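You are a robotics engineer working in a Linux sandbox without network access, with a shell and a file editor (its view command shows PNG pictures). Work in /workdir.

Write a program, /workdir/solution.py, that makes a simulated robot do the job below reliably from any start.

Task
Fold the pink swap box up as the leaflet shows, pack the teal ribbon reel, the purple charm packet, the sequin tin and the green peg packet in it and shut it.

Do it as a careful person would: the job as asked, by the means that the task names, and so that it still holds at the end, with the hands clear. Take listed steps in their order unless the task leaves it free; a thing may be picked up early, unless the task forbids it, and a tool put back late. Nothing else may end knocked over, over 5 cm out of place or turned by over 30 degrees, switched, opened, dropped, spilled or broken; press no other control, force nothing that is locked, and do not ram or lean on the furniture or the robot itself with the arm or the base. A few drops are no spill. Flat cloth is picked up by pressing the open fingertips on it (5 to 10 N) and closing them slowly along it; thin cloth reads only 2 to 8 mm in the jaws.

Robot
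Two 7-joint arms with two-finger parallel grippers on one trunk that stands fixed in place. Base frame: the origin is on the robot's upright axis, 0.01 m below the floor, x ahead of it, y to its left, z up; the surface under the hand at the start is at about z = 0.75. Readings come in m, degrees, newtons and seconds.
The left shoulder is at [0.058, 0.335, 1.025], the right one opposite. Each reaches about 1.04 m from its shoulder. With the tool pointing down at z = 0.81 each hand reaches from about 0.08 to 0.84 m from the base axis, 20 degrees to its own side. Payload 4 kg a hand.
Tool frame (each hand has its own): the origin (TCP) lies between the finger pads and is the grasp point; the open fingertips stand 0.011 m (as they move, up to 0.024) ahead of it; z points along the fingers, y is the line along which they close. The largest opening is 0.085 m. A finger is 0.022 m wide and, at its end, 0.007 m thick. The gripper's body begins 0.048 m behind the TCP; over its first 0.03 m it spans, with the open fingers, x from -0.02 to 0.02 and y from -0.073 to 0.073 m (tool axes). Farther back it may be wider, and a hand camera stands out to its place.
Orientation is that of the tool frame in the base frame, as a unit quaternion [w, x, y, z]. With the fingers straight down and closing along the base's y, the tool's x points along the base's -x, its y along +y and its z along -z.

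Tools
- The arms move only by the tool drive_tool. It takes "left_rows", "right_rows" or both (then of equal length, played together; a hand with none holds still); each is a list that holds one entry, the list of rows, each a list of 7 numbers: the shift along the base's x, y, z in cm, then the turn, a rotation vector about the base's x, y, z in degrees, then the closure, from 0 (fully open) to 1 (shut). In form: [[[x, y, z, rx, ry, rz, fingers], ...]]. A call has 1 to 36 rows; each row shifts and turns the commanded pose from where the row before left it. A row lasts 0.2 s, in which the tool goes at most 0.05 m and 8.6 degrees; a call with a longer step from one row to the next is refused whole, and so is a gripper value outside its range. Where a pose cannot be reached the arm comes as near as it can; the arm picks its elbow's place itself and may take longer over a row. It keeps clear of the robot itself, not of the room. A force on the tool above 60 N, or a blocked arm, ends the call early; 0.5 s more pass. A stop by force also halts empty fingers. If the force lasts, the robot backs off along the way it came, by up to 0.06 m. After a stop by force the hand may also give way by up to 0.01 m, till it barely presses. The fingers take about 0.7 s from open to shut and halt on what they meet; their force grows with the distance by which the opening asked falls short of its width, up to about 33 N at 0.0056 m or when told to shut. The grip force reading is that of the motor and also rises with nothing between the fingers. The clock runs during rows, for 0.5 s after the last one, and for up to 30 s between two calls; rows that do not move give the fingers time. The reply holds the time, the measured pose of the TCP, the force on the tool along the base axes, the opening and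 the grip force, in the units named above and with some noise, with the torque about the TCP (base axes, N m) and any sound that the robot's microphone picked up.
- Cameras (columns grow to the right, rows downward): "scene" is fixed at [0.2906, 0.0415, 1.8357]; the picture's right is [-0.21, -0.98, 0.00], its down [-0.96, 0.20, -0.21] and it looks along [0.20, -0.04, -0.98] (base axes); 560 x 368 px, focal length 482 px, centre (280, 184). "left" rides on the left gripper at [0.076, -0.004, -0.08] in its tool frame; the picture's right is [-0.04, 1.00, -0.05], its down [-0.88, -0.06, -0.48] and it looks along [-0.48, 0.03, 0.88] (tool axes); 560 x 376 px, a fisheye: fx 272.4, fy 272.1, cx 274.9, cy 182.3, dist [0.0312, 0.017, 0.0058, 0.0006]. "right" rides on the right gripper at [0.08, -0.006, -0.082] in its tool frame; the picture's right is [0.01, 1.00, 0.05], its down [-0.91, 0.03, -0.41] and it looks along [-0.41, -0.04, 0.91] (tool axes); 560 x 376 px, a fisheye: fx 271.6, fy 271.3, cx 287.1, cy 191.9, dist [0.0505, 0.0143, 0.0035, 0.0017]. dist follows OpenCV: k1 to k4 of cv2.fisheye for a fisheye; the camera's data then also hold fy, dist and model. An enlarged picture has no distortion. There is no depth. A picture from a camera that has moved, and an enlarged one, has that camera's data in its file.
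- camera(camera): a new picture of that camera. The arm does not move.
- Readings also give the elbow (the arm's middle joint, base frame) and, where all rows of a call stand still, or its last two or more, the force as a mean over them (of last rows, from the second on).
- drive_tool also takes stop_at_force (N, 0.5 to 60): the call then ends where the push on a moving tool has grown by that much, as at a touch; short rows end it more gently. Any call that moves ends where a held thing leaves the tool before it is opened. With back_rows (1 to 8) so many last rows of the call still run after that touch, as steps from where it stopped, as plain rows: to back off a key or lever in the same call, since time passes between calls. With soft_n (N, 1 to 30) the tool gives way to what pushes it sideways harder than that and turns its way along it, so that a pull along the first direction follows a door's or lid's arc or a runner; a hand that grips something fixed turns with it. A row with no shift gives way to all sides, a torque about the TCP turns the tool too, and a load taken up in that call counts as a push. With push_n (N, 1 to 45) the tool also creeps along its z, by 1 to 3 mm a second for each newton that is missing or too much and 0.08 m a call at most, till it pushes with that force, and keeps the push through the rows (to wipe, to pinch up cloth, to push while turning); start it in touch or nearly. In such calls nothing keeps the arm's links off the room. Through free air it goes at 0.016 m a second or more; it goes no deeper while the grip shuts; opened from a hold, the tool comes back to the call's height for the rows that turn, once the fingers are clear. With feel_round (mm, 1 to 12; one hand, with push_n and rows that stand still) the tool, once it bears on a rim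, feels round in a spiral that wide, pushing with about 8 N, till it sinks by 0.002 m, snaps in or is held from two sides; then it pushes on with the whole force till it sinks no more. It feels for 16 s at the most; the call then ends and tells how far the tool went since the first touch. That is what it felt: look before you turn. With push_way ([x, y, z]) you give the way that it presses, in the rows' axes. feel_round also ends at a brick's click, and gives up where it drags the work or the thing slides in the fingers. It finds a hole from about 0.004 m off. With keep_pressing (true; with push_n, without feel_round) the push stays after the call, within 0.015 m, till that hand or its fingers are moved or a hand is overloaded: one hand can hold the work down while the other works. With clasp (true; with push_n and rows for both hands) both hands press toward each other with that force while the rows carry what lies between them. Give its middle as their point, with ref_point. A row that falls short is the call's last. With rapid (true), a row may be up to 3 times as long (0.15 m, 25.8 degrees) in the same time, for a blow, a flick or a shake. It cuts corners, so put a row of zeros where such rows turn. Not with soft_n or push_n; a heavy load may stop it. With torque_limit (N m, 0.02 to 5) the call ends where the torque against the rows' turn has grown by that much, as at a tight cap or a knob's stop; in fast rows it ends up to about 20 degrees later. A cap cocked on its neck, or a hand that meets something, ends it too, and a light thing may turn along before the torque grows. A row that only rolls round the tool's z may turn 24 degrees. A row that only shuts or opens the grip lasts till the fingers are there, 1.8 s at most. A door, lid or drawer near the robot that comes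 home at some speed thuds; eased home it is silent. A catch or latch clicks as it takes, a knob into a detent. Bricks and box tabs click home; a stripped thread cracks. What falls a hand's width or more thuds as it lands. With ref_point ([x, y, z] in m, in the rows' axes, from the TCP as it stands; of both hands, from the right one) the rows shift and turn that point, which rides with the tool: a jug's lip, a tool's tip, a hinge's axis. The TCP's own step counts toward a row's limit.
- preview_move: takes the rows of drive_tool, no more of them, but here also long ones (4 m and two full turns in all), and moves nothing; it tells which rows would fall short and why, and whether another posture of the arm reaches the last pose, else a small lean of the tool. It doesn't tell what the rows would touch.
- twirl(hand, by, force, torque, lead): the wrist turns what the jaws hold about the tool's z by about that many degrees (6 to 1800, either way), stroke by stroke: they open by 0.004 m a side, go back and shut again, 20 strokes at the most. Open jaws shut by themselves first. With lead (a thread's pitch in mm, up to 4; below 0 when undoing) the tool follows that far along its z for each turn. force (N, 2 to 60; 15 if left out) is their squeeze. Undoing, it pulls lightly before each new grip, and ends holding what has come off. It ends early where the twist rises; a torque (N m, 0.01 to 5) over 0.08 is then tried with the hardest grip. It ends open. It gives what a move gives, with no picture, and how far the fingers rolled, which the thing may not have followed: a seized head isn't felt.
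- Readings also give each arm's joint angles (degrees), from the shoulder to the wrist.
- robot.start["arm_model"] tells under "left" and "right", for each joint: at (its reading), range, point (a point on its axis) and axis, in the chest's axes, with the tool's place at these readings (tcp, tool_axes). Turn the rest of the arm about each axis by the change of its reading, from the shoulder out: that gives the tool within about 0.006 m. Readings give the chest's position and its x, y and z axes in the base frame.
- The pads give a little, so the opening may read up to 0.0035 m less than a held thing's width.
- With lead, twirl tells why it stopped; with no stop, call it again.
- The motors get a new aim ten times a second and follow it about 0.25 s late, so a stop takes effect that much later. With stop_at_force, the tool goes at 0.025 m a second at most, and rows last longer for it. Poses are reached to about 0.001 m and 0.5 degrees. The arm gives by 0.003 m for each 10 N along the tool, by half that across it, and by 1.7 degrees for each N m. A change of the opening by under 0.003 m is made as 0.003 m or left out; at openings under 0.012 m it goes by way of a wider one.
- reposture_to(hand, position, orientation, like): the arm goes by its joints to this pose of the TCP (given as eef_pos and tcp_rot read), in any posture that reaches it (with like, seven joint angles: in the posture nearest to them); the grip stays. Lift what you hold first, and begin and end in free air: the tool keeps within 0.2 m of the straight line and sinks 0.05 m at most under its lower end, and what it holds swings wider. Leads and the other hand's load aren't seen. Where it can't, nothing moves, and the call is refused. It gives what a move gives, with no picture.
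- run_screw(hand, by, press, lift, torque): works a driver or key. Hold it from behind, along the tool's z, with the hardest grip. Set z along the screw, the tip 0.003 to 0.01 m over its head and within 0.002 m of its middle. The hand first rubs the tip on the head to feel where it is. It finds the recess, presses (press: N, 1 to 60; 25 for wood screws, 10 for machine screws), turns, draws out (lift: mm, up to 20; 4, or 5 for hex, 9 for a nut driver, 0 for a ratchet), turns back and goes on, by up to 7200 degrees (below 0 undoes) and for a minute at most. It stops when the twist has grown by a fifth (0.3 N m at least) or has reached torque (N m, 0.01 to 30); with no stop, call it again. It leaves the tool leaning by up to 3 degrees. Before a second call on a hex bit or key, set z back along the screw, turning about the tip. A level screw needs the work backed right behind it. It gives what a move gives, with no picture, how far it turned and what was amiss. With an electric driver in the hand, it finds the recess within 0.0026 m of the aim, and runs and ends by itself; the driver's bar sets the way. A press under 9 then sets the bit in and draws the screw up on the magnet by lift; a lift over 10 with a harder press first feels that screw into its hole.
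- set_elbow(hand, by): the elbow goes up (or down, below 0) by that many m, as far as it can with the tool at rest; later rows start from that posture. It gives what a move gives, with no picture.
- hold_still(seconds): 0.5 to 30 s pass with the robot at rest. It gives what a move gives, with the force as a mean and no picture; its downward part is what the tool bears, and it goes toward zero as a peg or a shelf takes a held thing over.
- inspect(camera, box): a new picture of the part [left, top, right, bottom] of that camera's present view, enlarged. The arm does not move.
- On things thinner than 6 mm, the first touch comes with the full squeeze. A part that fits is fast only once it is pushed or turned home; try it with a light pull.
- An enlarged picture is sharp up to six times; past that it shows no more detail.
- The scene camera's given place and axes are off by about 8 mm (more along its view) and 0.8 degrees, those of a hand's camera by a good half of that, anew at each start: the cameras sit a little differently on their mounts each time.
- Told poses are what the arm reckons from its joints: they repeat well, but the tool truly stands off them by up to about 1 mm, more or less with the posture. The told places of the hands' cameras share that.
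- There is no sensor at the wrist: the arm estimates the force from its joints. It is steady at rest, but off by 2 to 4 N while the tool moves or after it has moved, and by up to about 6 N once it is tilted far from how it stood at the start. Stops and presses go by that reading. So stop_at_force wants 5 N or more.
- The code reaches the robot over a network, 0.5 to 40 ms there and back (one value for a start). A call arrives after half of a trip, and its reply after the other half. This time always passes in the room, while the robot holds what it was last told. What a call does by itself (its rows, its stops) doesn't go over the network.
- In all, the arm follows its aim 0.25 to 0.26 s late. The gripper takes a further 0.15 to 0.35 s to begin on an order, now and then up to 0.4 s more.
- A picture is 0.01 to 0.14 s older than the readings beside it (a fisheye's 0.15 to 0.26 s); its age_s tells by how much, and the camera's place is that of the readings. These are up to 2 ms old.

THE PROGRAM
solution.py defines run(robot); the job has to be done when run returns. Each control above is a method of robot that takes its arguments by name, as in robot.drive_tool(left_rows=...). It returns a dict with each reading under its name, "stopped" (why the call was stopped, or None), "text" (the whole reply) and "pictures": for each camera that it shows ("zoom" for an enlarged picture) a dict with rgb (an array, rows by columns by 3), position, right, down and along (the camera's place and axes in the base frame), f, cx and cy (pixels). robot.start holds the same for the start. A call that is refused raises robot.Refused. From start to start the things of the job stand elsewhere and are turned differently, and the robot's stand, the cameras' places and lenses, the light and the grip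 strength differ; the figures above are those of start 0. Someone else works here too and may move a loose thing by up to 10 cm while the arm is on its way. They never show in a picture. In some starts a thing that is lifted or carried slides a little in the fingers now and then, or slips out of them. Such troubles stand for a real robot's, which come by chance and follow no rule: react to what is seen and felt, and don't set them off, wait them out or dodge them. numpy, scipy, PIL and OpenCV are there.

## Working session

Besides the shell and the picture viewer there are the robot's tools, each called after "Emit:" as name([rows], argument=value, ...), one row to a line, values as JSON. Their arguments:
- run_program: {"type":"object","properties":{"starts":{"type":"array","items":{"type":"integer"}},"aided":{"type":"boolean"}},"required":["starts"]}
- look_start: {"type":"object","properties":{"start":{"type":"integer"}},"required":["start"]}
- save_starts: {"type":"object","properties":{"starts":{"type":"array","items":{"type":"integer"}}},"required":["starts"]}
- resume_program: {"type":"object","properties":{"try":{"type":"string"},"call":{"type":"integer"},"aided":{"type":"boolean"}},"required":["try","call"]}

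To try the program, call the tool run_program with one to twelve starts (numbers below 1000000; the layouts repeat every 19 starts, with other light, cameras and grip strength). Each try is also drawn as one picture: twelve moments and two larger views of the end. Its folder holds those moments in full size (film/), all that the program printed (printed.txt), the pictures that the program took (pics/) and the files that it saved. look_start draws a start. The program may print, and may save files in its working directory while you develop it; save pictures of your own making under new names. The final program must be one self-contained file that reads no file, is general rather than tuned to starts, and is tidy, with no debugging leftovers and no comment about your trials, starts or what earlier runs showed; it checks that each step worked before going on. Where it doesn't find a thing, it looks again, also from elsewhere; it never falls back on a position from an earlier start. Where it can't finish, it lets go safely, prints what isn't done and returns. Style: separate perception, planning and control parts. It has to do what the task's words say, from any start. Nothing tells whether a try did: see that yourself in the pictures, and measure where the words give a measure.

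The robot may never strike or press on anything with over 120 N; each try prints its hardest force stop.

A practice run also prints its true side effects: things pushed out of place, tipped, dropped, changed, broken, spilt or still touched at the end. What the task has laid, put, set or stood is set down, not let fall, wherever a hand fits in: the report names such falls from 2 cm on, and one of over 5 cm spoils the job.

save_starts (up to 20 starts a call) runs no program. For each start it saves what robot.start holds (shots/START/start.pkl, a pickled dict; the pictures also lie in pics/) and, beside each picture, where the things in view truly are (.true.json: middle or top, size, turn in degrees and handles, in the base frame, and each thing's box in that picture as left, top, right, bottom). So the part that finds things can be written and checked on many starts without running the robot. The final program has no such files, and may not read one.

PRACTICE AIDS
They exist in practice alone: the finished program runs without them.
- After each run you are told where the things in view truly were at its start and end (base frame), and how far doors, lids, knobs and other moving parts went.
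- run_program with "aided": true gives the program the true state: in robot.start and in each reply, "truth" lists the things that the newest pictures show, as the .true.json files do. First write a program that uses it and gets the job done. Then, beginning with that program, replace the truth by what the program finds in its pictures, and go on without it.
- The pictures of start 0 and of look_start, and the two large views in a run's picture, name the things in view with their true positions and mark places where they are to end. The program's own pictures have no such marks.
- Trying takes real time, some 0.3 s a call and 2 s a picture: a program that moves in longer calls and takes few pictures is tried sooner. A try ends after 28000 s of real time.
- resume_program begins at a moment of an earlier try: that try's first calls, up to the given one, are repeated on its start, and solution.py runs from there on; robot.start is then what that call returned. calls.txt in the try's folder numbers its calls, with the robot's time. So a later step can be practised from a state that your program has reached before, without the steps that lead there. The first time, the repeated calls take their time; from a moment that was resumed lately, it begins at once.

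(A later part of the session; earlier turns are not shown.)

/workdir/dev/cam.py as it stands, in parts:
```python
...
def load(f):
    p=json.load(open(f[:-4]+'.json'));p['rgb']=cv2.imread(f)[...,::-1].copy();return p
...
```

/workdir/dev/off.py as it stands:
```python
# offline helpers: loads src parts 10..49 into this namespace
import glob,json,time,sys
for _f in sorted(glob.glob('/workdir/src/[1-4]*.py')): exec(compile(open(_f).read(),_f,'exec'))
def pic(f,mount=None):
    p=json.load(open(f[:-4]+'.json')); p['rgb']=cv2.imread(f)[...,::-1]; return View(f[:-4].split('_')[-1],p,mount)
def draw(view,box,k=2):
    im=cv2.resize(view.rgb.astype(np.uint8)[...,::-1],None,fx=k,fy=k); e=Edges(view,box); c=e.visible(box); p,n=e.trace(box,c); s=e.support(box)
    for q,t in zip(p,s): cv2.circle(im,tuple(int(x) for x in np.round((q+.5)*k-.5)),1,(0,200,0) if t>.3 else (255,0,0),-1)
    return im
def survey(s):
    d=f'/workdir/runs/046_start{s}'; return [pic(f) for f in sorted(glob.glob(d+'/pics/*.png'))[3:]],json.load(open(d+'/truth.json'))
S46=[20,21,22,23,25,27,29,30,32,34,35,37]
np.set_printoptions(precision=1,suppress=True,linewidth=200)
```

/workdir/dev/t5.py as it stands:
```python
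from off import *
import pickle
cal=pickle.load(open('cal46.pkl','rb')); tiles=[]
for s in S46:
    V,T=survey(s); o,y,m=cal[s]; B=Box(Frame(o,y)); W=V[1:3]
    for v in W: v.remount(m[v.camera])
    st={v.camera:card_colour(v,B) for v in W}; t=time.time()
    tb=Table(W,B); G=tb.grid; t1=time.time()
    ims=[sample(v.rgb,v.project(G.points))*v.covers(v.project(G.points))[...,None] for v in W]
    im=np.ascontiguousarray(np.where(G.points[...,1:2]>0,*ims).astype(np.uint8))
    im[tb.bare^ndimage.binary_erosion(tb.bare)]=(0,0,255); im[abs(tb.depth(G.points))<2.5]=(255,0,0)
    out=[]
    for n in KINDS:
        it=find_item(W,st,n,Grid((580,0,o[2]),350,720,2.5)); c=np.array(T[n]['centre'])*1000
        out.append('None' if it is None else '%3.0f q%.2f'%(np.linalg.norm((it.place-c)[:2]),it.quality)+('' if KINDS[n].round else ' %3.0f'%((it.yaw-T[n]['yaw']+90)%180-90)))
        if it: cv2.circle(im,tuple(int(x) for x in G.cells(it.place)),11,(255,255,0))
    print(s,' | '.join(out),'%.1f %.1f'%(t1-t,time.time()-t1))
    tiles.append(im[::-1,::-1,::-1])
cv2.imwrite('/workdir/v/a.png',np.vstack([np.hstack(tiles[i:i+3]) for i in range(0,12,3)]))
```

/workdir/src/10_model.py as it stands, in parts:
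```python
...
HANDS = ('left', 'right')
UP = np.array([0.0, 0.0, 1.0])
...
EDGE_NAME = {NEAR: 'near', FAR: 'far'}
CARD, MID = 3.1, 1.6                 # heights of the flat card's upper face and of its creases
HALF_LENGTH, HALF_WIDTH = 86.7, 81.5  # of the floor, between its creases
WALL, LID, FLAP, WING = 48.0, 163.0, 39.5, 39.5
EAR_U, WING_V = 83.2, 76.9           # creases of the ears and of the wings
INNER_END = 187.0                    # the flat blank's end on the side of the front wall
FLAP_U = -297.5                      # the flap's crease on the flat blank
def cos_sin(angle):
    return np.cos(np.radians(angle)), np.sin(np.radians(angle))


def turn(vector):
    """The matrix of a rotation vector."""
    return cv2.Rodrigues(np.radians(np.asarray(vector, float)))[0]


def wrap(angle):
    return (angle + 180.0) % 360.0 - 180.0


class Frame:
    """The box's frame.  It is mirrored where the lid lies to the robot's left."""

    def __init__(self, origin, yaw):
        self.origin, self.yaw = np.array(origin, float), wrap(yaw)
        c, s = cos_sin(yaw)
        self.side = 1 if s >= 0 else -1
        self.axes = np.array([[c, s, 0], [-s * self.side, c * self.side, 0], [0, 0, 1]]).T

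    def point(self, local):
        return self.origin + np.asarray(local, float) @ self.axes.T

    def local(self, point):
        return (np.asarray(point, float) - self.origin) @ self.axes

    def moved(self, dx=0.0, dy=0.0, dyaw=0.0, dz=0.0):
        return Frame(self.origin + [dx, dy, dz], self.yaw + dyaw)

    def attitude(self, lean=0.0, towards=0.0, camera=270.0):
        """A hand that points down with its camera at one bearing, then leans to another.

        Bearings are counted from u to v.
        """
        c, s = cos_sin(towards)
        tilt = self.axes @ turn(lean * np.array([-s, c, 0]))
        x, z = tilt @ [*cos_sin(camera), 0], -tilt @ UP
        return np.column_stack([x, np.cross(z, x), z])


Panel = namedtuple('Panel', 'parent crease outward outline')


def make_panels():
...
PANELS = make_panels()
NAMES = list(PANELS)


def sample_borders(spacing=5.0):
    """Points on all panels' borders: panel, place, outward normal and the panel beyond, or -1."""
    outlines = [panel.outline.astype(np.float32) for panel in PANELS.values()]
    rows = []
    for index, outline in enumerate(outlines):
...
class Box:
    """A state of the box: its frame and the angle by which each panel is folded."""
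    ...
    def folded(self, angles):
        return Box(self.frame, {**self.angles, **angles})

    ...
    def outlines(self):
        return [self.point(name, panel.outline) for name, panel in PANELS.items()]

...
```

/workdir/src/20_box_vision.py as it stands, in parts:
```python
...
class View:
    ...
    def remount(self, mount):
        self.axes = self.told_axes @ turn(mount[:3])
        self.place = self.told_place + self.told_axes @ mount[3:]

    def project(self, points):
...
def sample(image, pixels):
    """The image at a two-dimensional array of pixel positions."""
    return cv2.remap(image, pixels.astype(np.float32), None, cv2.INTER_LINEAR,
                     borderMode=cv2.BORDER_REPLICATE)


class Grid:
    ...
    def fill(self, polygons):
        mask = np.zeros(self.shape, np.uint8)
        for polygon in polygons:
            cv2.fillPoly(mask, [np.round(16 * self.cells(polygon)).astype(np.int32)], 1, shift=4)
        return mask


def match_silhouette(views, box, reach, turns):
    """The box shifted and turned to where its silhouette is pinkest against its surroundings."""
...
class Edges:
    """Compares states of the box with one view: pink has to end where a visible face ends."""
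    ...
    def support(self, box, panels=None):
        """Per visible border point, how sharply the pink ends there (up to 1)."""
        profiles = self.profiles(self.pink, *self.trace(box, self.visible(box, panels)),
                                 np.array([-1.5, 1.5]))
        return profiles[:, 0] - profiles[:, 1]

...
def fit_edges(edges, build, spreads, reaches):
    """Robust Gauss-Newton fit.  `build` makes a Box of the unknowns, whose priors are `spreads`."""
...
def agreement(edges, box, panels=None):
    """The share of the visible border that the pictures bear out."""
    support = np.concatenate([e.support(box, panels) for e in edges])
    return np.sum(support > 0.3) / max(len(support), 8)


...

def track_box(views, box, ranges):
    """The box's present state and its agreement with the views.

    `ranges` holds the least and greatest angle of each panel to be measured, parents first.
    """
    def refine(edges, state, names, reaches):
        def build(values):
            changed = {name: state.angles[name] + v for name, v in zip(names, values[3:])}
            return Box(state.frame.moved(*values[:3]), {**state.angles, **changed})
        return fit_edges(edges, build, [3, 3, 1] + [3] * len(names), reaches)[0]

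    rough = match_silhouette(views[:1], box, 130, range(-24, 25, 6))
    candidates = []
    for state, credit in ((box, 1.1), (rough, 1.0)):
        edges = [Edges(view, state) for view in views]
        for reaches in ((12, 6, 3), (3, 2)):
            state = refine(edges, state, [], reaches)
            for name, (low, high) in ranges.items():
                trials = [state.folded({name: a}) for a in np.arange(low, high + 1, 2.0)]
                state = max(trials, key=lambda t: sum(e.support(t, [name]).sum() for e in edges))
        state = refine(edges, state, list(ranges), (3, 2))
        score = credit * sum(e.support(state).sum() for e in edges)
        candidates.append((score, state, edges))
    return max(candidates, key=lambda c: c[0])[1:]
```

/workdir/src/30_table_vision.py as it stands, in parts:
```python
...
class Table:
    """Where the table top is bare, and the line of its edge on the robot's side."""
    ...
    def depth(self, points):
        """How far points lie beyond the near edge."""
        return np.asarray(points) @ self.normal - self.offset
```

View /workdir/v/a.png

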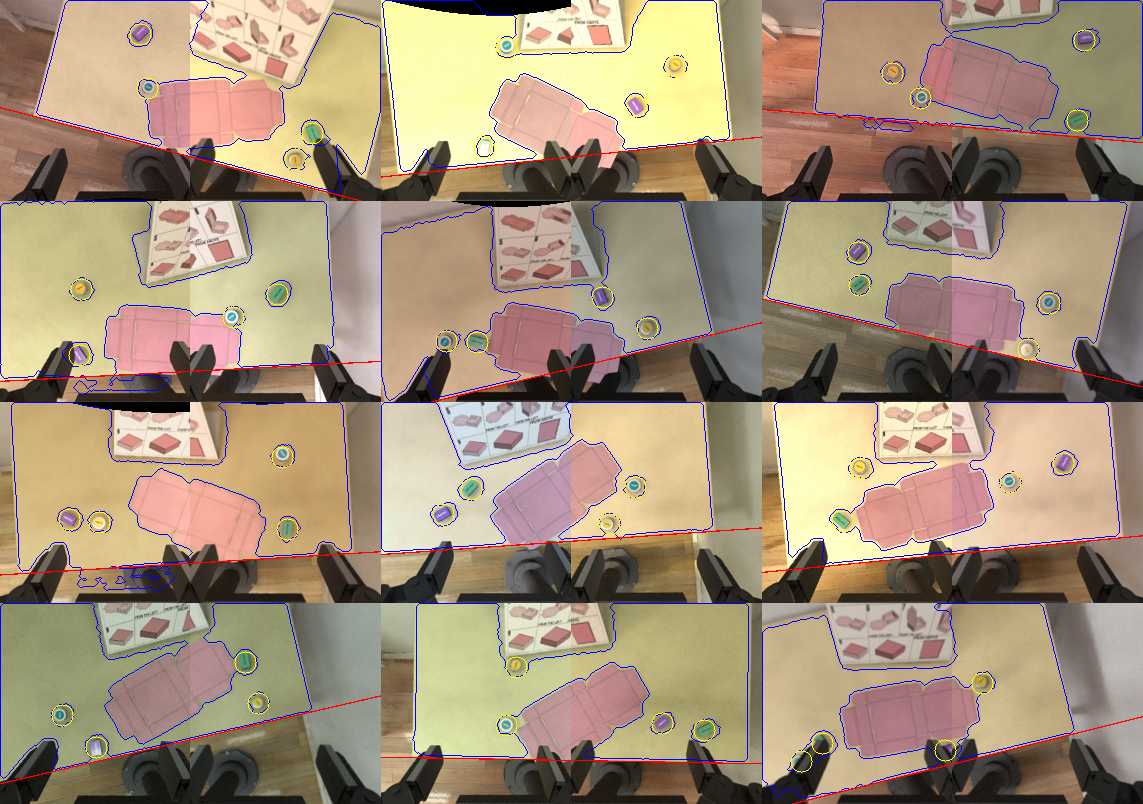

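```bash
cd /workdir/dev
cat > t6.py <<'EOF'
from off import *
import pickle
from scipy.optimize import minimize
cal=pickle.load(open('cal46.pkl','rb')); tiles=[]
for s in S46:
    V,T=survey(s); o,y,m=cal[s]; B=Box(Frame(o,y)); W=V[1:3]
    for v in W: v.remount(m[v.camera])
    tb=Table(W,B); G=tb.grid
    blank=ndimage.binary_dilation(G.fill(B.outlines()),iterations=5)
    hull=G.fill([G.points[tb.bare&(tb.depth(G.points)>0)][cv2.convexHull(np.float32(G.points[tb.bare&(tb.depth(G.points)>0)][:,:2]),returnPoints=False)[:,0]]])>0
    ob=ndimage.binary_opening(hull&~tb.bare&~blank&(tb.depth(G.points)>150),np.ones((3,3)),iterations=10)
    lab=ndimage.label(ob)[0]; ob=lab==np.bincount(lab[lab>0]).argmax()
    P=G.points[ob]; yc=P[P[:,0]<P[:,0].min()+90,1].mean(); x0=P[abs(P[:,1]-yc)<10,0].min()
    def plane(p,a,b):
        x,ya,al=p; n=np.array([*cos_sin(ya),0]); t=np.array([-n[1],n[0],0]); up=n*cos_sin(al)[1]+UP*cos_sin(al)[0]
        return np.array([x,yc,o[2]])+a[None,:,None]*t+b[:,None,None]*up
    def cost(p,sg):
        Q=plane(p,np.arange(-120,120,2.),np.arange(30,200,2.)); I=[sample(v.rgb,v.project(Q))[...,1] for v in W]; I=[cv2.GaussianBlur(i,(0,0),sg)-cv2.GaussianBlur(i,(0,0),15) for i in I]
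        return -np.corrcoef(I[0].ravel(),I[1].ravel())[0,1]
    p=min(((x0+dx,ya,al) for dx in(0,15,30,45) for ya in range(-24,25,6) for al in range(5,50,8)),key=lambda p:cost(p,2))
    r=minimize(cost,p,args=(1,),method='Nelder-Mead',options=dict(initial_simplex=np.array(p)+np.vstack([[0,0,0],np.eye(3)*4])))
    print(s,'mask x %.0f y %.0f'%(x0,yc),r.x,'%.2f'%r.fun,'edge',tb.offset,'%.0f'%np.degrees(np.arcsin(tb.normal[1])),'box',o,'%.0f'%y)
    tiles.append(sample(W[0].rgb,W[0].project(plane(r.x,np.arange(250,-250,-2.),np.arange(340,-40,-2.)))).astype(np.uint8)[...,::-1])
cv2.imwrite('/workdir/v/a.png',np.vstack([np.hstack(tiles[i:i+4]) for i in range(0,8,4)]))
EOF
python3 t6.py
```

```text
20 mask x 624 y -326 [648.4 -19.8  30.1] -0.97 edge 324.0 -15 box [506.9 -27.8 744.5] 94
21 mask x 756 y -3 [762.2   1.6  29.7] -0.84 edge 332.0 6 box [489.5 122.5 736.5] 65
22 mask x 856 y -155 [849.3   8.8  48. ] -0.74 edge 456.0 -5 box [649.6 -77.8 730.5] 73
23 mask x 648 y 48 [661.7  14.9  30. ] -1.00 edge 280.0 3 box [402.8 144.5 738.5] 86
25 mask x 624 y 104 [632.5   5.2  30. ] -0.99 edge 284.0 14 box [399.1 136.5 744.5] 80
27 mask x 752 y 9 [769.   -9.1  30.2] -0.98 edge 384.0 -13 box [505.3 -81.  742.5] -99
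29 mask x 720 y 81 [734.1  -2.3  30. ] -0.85 edge 316.0 4 box [483.6 -95.6 742.5] -110
30 mask x 720 y 297 [738.9  14.4  29.8] -1.00 edge 404.0 4 box [549.2 119.9 746.5] 125
32 mask x 724 y 90 [739.5   1.8  30.1] -0.99 edge 352.0 6 box [562.5  45.9 745.5] -74
34 mask x 768 y 205 [777.3  16.   31.5] -0.92 edge 404.0 13 box [580.  137.8 731.5] 120
35 mask x 744 y 130 [759.1   7.4  29.8] -0.97 edge 332.0 -1 box [481.9  16.8 738.5] 120
37 mask x 704 y 232 [717.9   2.3  30. ] -0.99 edge 308.0 14 box [495.5 242.6 745.5] 100
```

View /workdir/v/a.png

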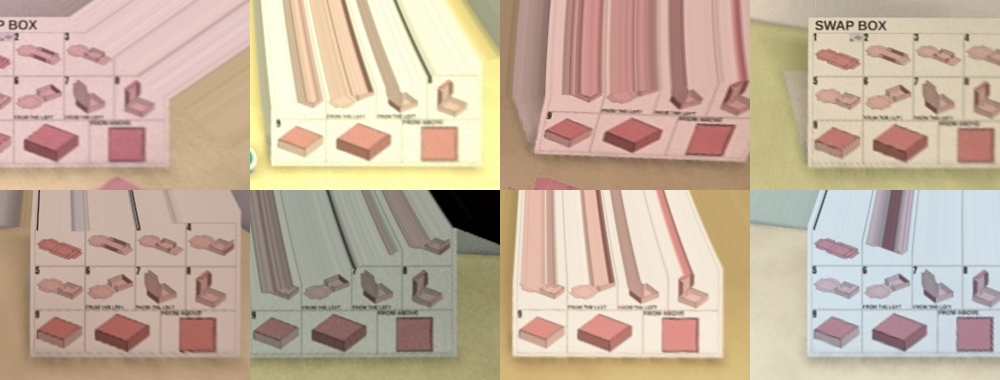

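```bash
cd /workdir
python3 - <<'EOF'
import re
p='/workdir/src/10_model.py'; s=open(p).read()
s=s.replace('''        return np.column_stack([x, np.cross(z, x), z])

''','''        return np.column_stack([x, np.cross(z, x), z])

    def pose(self, place, lean=0.0, towards=0.0, camera=270.0, gap=0.0):
        return Pose(self.point(place), self.attitude(lean, towards, camera), gap)

''',1)
s=s.replace('''class Frame:''','''Pose = namedtuple('Pose', 'tip attitude gap')


class Frame:''',1)
s=s.replace('''NAMES = list(PANELS)
''','''NAMES = list(PANELS)


def branch(name):
    """A panel and all that hangs on it."""
    return [name] + [n for child in NAMES if PANELS[child].parent == name for n in branch(child)]
''',1)
open(p,'w').write(s)
p='/workdir/src/20_box_vision.py'; s=open(p).read()
s=s[:s.index('def track_box')]+'''def track_box(views, box, ranges):
    """The box's present state and its agreement with the views.

    `ranges` holds the least and greatest angle of each panel to be measured, parents first.
    """
    def refine(edges, state, names, reaches):
        def build(values):
            changed = {name: state.angles[name] + v for name, v in zip(names, values[3:])}
            return Box(state.frame.moved(*values[:3]), {**state.angles, **changed})
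        return fit_edges(edges, build, [3, 3, 1] + [3] * len(names), reaches)[0]

    def measure(state):
        edges = [Edges(view, state) for view in views]
        for reaches in ((12, 6, 3), (3, 2)):
            state = refine(edges, state, [], reaches)
            for name, (low, high) in ranges.items():
                trials = [state.folded({name: a}) for a in np.arange(low, high + 1, 2.0)]
                scores = [sum(e.support(t, branch(name)).sum() for e in edges) for t in trials]
                state = trials[np.argmax(scores)]
        state = refine(edges, state, list(ranges), (3, 2))
        return state, agreement(edges, state)

    result = measure(box)
    rough = match_silhouette(views[:1], result[0], 130, range(-24, 25, 6))
    if np.linalg.norm(rough.frame.origin - result[0].frame.origin) > 8:
        moved = measure(Box(rough.frame, box.angles))
        if moved[1] > 1.15 * result[1]:
            return moved
    return result

'''
open(p,'w').write(s)
EOF
cat > src/40_plan.py <<'EOF'

# ======================================================================================
# Planning
# ======================================================================================

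BASE = Frame((0, 0, 0), 0)           # the robot's own frame, for bearings counted from x to y
SHOULDER = {'left': np.array([58, 335, 1025]), 'right': np.array([58, -335, 1025])}
OUTWARD = {'left': 1, 'right': -1}
WRIST, WRIST_REACH = 334.0, 670.0    # behind the fingertips; from the shoulder, with a margin
GRIP_HEIGHT, GRIP_LEAN = 8.0, 10.0
SLOTS = {'teal ribbon reel': (-34, -35), 'sequin tin': (-34, 35),
         'purple charm packet': (32, -35), 'green peg packet': (32, 34)}
Grasp = namedtuple('Grasp', 'hand bearing lean width')


def rectangle(frame, u0, u1, v0, v1):
    return frame.point([(u0, v0, 0), (u1, v0, 0), (u1, v1, 0), (u0, v1, 0)])


def work_frame(table, frame):
    """Where both hands reach all of the box and the table still bears it."""
    for x in range(430, 700, 5):
        work = Frame((x, 40 * frame.side, frame.origin[2]), 90 * frame.side)
        if np.all(table.depth(work.point([(-235, 0, 0), (0, 0, 0), (190, 0, 0)])) > (50, 70, 40)):
            break
    return work


def slide_frames(start, end):
    shift, angle = end.origin - start.origin, wrap(end.yaw - start.yaw)
    return [start.moved(*(t * shift[:2]), t * angle) for t in np.linspace(0, 1, 13)]


def work_zone(frame, work):
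    """Polygons that the blank and the low hands sweep over."""
    return [rectangle(work, -400, 255, -170, 170), rectangle(frame, -70, 20, 0, 175),
            *[rectangle(f, -340, 190, -130, 130) for f in slide_frames(frame, work)]]


def zone_distance(zone, place):
    point = (float(place[0]), float(place[1]))
    return min(-cv2.pointPolygonTest(np.float32(polygon[:, :2]), point, True) for polygon in zone)


def parking_spot(table, zone, hand, others):
    """A bare spot near that hand, clear of the work, of the table's edges and of other items."""
    grid, points = table.grid, table.grid.points
    room = np.min([
        grid.step * ndimage.distance_transform_edt(np.pad(table.bare, 1))[1:-1, 1:-1] - 60,
        grid.step * ndimage.distance_transform_edt(1 - grid.fill(zone)) - 80,
        table.depth(points) - 80,
        *[np.linalg.norm(points - other.place, axis=-1) - 120 for other in others]], axis=0)
    way = np.linalg.norm(points[..., :2] - (460, 450 * OUTWARD[hand]), axis=-1)
    return points[np.unravel_index(np.argmin(way - 10 * np.minimum(room, 0)), grid.shape)]


def grasp_pose(grasp, place, height, gap):
    return BASE.pose(place + height * UP, grasp.lean, grasp.bearing + 180, grasp.bearing, gap)


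def plan_grasp(item, others):
    """A grasp in reach and clear of the other items: upright and across the width, if it can be."""
    hand = 'left' if item.place[1] > 0 else 'right'
    ahead = np.degrees(np.arctan2(*(item.place - SHOULDER[hand])[1::-1]))
    if KINDS[item.name].round:
        ways = [(roll, ROUND_WIDTH) for roll in range(-90, 91, 15)]
    else:
        ways = [(wrap(item.yaw - ahead + 90 * k), (item.width, item.length)[k % 2]) for k in range(4)]

    def cost(grasp):
        tip, attitude, _ = grasp_pose(grasp, item.place, 80, 0)
        stretch = np.linalg.norm(tip - WRIST * attitude[:, 2] - SHOULDER[hand]) - WRIST_REACH
        fingers = [item.place + sign * (grasp.width / 2 + 20) * attitude[:, 1] for sign in (1, -1)]
        room = min([np.linalg.norm(f - o.place) for f in fingers for o in others], default=99)
        return (20 * max(stretch, 0) + 20 * max(52 - room, 0) + 10 * grasp.lean
                + 6 * grasp.width + abs(grasp.bearing - ahead))
    return min((Grasp(hand, ahead + roll, lean, width)
                for roll, width in ways for lean in (GRIP_LEAN, 20, 30)), key=cost)


class Hinge:
    """A crease that lies on the table, as the centre of a shut hand's strokes."""

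    def __init__(self, name, place, bearing, width):
        self.name, self.place, self.bearing, self.width = name, place, bearing, width
        self.outward = np.array([*cos_sin(bearing), 0])
        self.finger = 11.0 if bearing % 180 else 6.5     # from the hand's axis to its working face

    def pose(self, frame, beyond, angle, rise=0.0):
        """The finger's face `beyond` the edge of the panel when that stands at this angle."""
        out, up = (self.width + beyond) * np.array(cos_sin(angle))
        place = np.array([*self.place, MID + up + rise]) + (self.finger + out) * self.outward
        return frame.pose(place, 2.5, self.bearing)


def side_hinge(sign, u):
    return Hinge(EDGE_NAME[sign] + ' side', (u, sign * HALF_WIDTH), 90 * sign, 48.5)


def wing_hinge(sign):
    return Hinge(EDGE_NAME[sign] + ' wing', (-235, sign * WING_V), 90 * sign, WING - 1)


FRONT_END = Hinge('inner', (137, 0), 0, INNER_END - 137)
BACK_END = Hinge('flap', (FLAP_U, 0), 180, FLAP)


def ear_pose(frame, end, sign, angle, stand_off=14.5):
    """The finger against the outer face of an ear; `end` is the sign of its u."""
    c, s = cos_sin(angle)
    return frame.pose((end * (EAR_U + 36 * c + stand_off * s), sign * (85 - 36 * s + stand_off * c), 15))


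def jaw_pose(frame, u, z, lean, gap, finger):
    """Open jaws, leaning to u, with the tip of one finger (the sign of its side) at (u, z)."""
    c, s = cos_sin(lean)
    out, back = -finger * gap / 2, np.interp(gap, [0, 25, 51, 70, 85], [0, 1, 3.5, 8, 13])
    return frame.pose((u + out * c - back * s, 0, z - out * s - back * c), lean, gap=gap)


def scoop_pose(frame, radius, angle):
    """The lower jaw under the inner wall, placed about the front wall's crease."""
    c, s = cos_sin(angle)
    return jaw_pose(frame, 85.5 + radius * c, MID + radius * s, 42, 36, 1)


def flap_pose(frame, swing, bend, depth, pull=0.0, gap=0.0):
    """Jaws on the flap, `depth` from its crease, with back wall and lid swung up in one line."""
    place = np.array([-HALF_LENGTH, 0, MID])
    for length, angle in ((WALL + LID + pull, swing), (depth, swing + bend)):
        c, s = cos_sin(angle)
        place += (-length * c, 0, length * s)
    return frame.pose(place, swing + bend - 90, gap=gap)


def palm_pose(frame, lean):
    """The fingers' backs on the lid's crease, so that they roll the lid over as they lean."""
    c, s = cos_sin(lean)
    return frame.pose((-88.2 - 10 * c - 18 * s, 0, 50 + 10 * s - 18 * c), lean)

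EOF
cat > src/50_control.py <<'EOF'

# ======================================================================================
# Control
# ======================================================================================

class Failure(Exception):
    """A step could not be done."""


class Arms:
    """Moves the hands by poses of their fingertips and keeps track of what was commanded."""

    TIP = 24.0                       # of the shut fingers, ahead of the TCP
    OPEN = 85.0

    def __init__(self, robot):
        self.robot, self.reading = robot, robot.start
        self.aim = {hand: self.measured(hand) for hand in HANDS}

    def measured(self, hand):
        attitude = Rotation.from_quat(np.roll(self.reading[hand + '_tcp_rot'], -1)).as_matrix()
        tip = 1000 * np.array(self.reading[hand + '_eef_pos']) + self.TIP * attitude[:, 2]
        return Pose(tip, attitude, 1000 * self.reading[hand + '_finger_gap'])

    def force(self, hand):
        return np.array(self.reading.get(hand + '_mean force', self.reading[hand + '_contact_force']))

    def grip_force(self, hand):
        return self.reading[hand + '_grasp_force']

    def adopt(self, hand):
        """Takes the measured pose as the commanded one."""
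        self.aim[hand] = self.measured(hand)._replace(gap=self.aim[hand].gap)

    def rows(self, hands, goals, step):
        """Rows that take these hands to their goals together."""
        changes = {}
        for hand in hands:
            start, goal = self.aim[hand], goals.get(hand, self.aim[hand])
            angles = np.degrees(Rotation.from_matrix(goal.attitude @ start.attitude.T).as_rotvec())
            changes[hand], self.aim[hand] = (start, goal.tip - start.tip, angles), goal
        count = int(np.ceil(max(max(np.linalg.norm(shift) / step, np.linalg.norm(angles) / 8, 1)
                                for _, shift, angles in changes.values())))
        rows = {}
        for hand, (start, shift, angles) in changes.items():
            track = [t * shift - self.TIP * turn(t * angles) @ start.attitude[:, 2]
                     for t in np.linspace(0, 1, count + 1)]
            closure = float(np.clip(1 - self.aim[hand].gap / self.OPEN, 0, 1))
            rows[hand] = [[*map(float, move / 10), *map(float, angles / count), closure]
                          for move in np.diff(track, axis=0)]
        return rows

    def move(self, way, step=35, still=0, **options):
        """Goes through a list of {hand: pose}, by `step` mm a row.  False if it fell short."""
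        hands = [hand for hand in HANDS if any(hand in goals for goals in way)]
        legs = [self.rows(hands, goals, step) for goals in [*way, *[{}] * still]]
        rows = {hand: [row for leg in legs for row in leg[hand]] for hand in hands}
        for first in range(0, len(rows[hands[0]]), 36):
            self.reading = self.robot.drive_tool(
                **{hand + '_rows': [rows[hand][first:first + 36]] for hand in hands}, **options)
            if self.reading['stopped'] or 'out of reach' in self.reading['text']:
                for hand in HANDS if self.reading['stopped'] else hands:
                    self.adopt(hand)
                return False
        return True

    def follow(self, hand, poses, step=35, still=0, **options):
        return self.move([{hand: pose} for pose in poses], step, still, **options)

    def shift(self, hand, offset, step=35, still=0, **options):
        aim = self.aim[hand]
        return self.follow(hand, [aim._replace(tip=aim.tip + offset)], step, still, **options)

    def set_gap(self, hand, gap):
        self.follow(hand, [self.aim[hand]._replace(gap=gap)], still=3)

    def settle(self, hand, pose):
        """In free air: makes up for whatever the hand is short of this pose."""
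        for _ in range(3):
            tip, attitude, _ = self.measured(hand)
            if np.linalg.norm(tip - pose.tip) < 2.0 and np.linalg.norm(attitude - pose.attitude) < 0.04:
                return True
            if np.linalg.norm(self.force(hand)) < 12:
                self.adopt(hand)
                self.follow(hand, [pose], 15, still=1)
        return False

    def travel(self, hand, pose, level):
        """Up to that level, across, and down to a pose in free air."""
        start, over = (p._replace(tip=np.array([*p.tip[:2], max(level, p.tip[2])]))
                       for p in (self.aim[hand], pose))
        self.follow(hand, [start, over], still=1)
        return self.settle(hand, over) and (level <= pose.tip[2] or self.follow(hand, [pose], 12))

    def reposture(self, hand, pose, joints):
        """Goes to the pose with the elbow back in its best place."""
        self.reading = self.robot.reposture_to(
            hand=hand, position=((pose.tip - self.TIP * pose.attitude[:, 2]) / 1000).tolist(),
            orientation=np.roll(Rotation.from_matrix(pose.attitude).as_quat(), 1).tolist(),
            like=joints)
        self.adopt(hand)

    def wait(self, seconds):
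        self.reading = self.robot.hold_still(seconds=seconds)

    def heard(self, sound):
        return sum(line.count(sound) for line in self.reading['text'].splitlines() if 'heard' in line)

EOF
grep -h -o "   > .*" runs/0[34]*/printed.txt | cut -c1-140 | sed 's/[0-9.]\+/N/g' | sort | uniq -c | sort -rn | head -20
```

```text
     23    > stops so far: N, the hardest at N N
     10    > head pan, tilt: [-N, N]
      2    > heard: thud
      1    > stopped in row N (right hand): the force on the tool passed its limit at N N (the readings are from after the stop); the commanded pos
      1    > stopped in row N (right hand): the force on the tool passed its limit at N N (the readings are from after the stop); the commanded po
      1    > right hand out of reach, approached as far as the arm can: row N (row N: the arm would meet the other arm; short by N m and N de
      1    > heard: click, click
```

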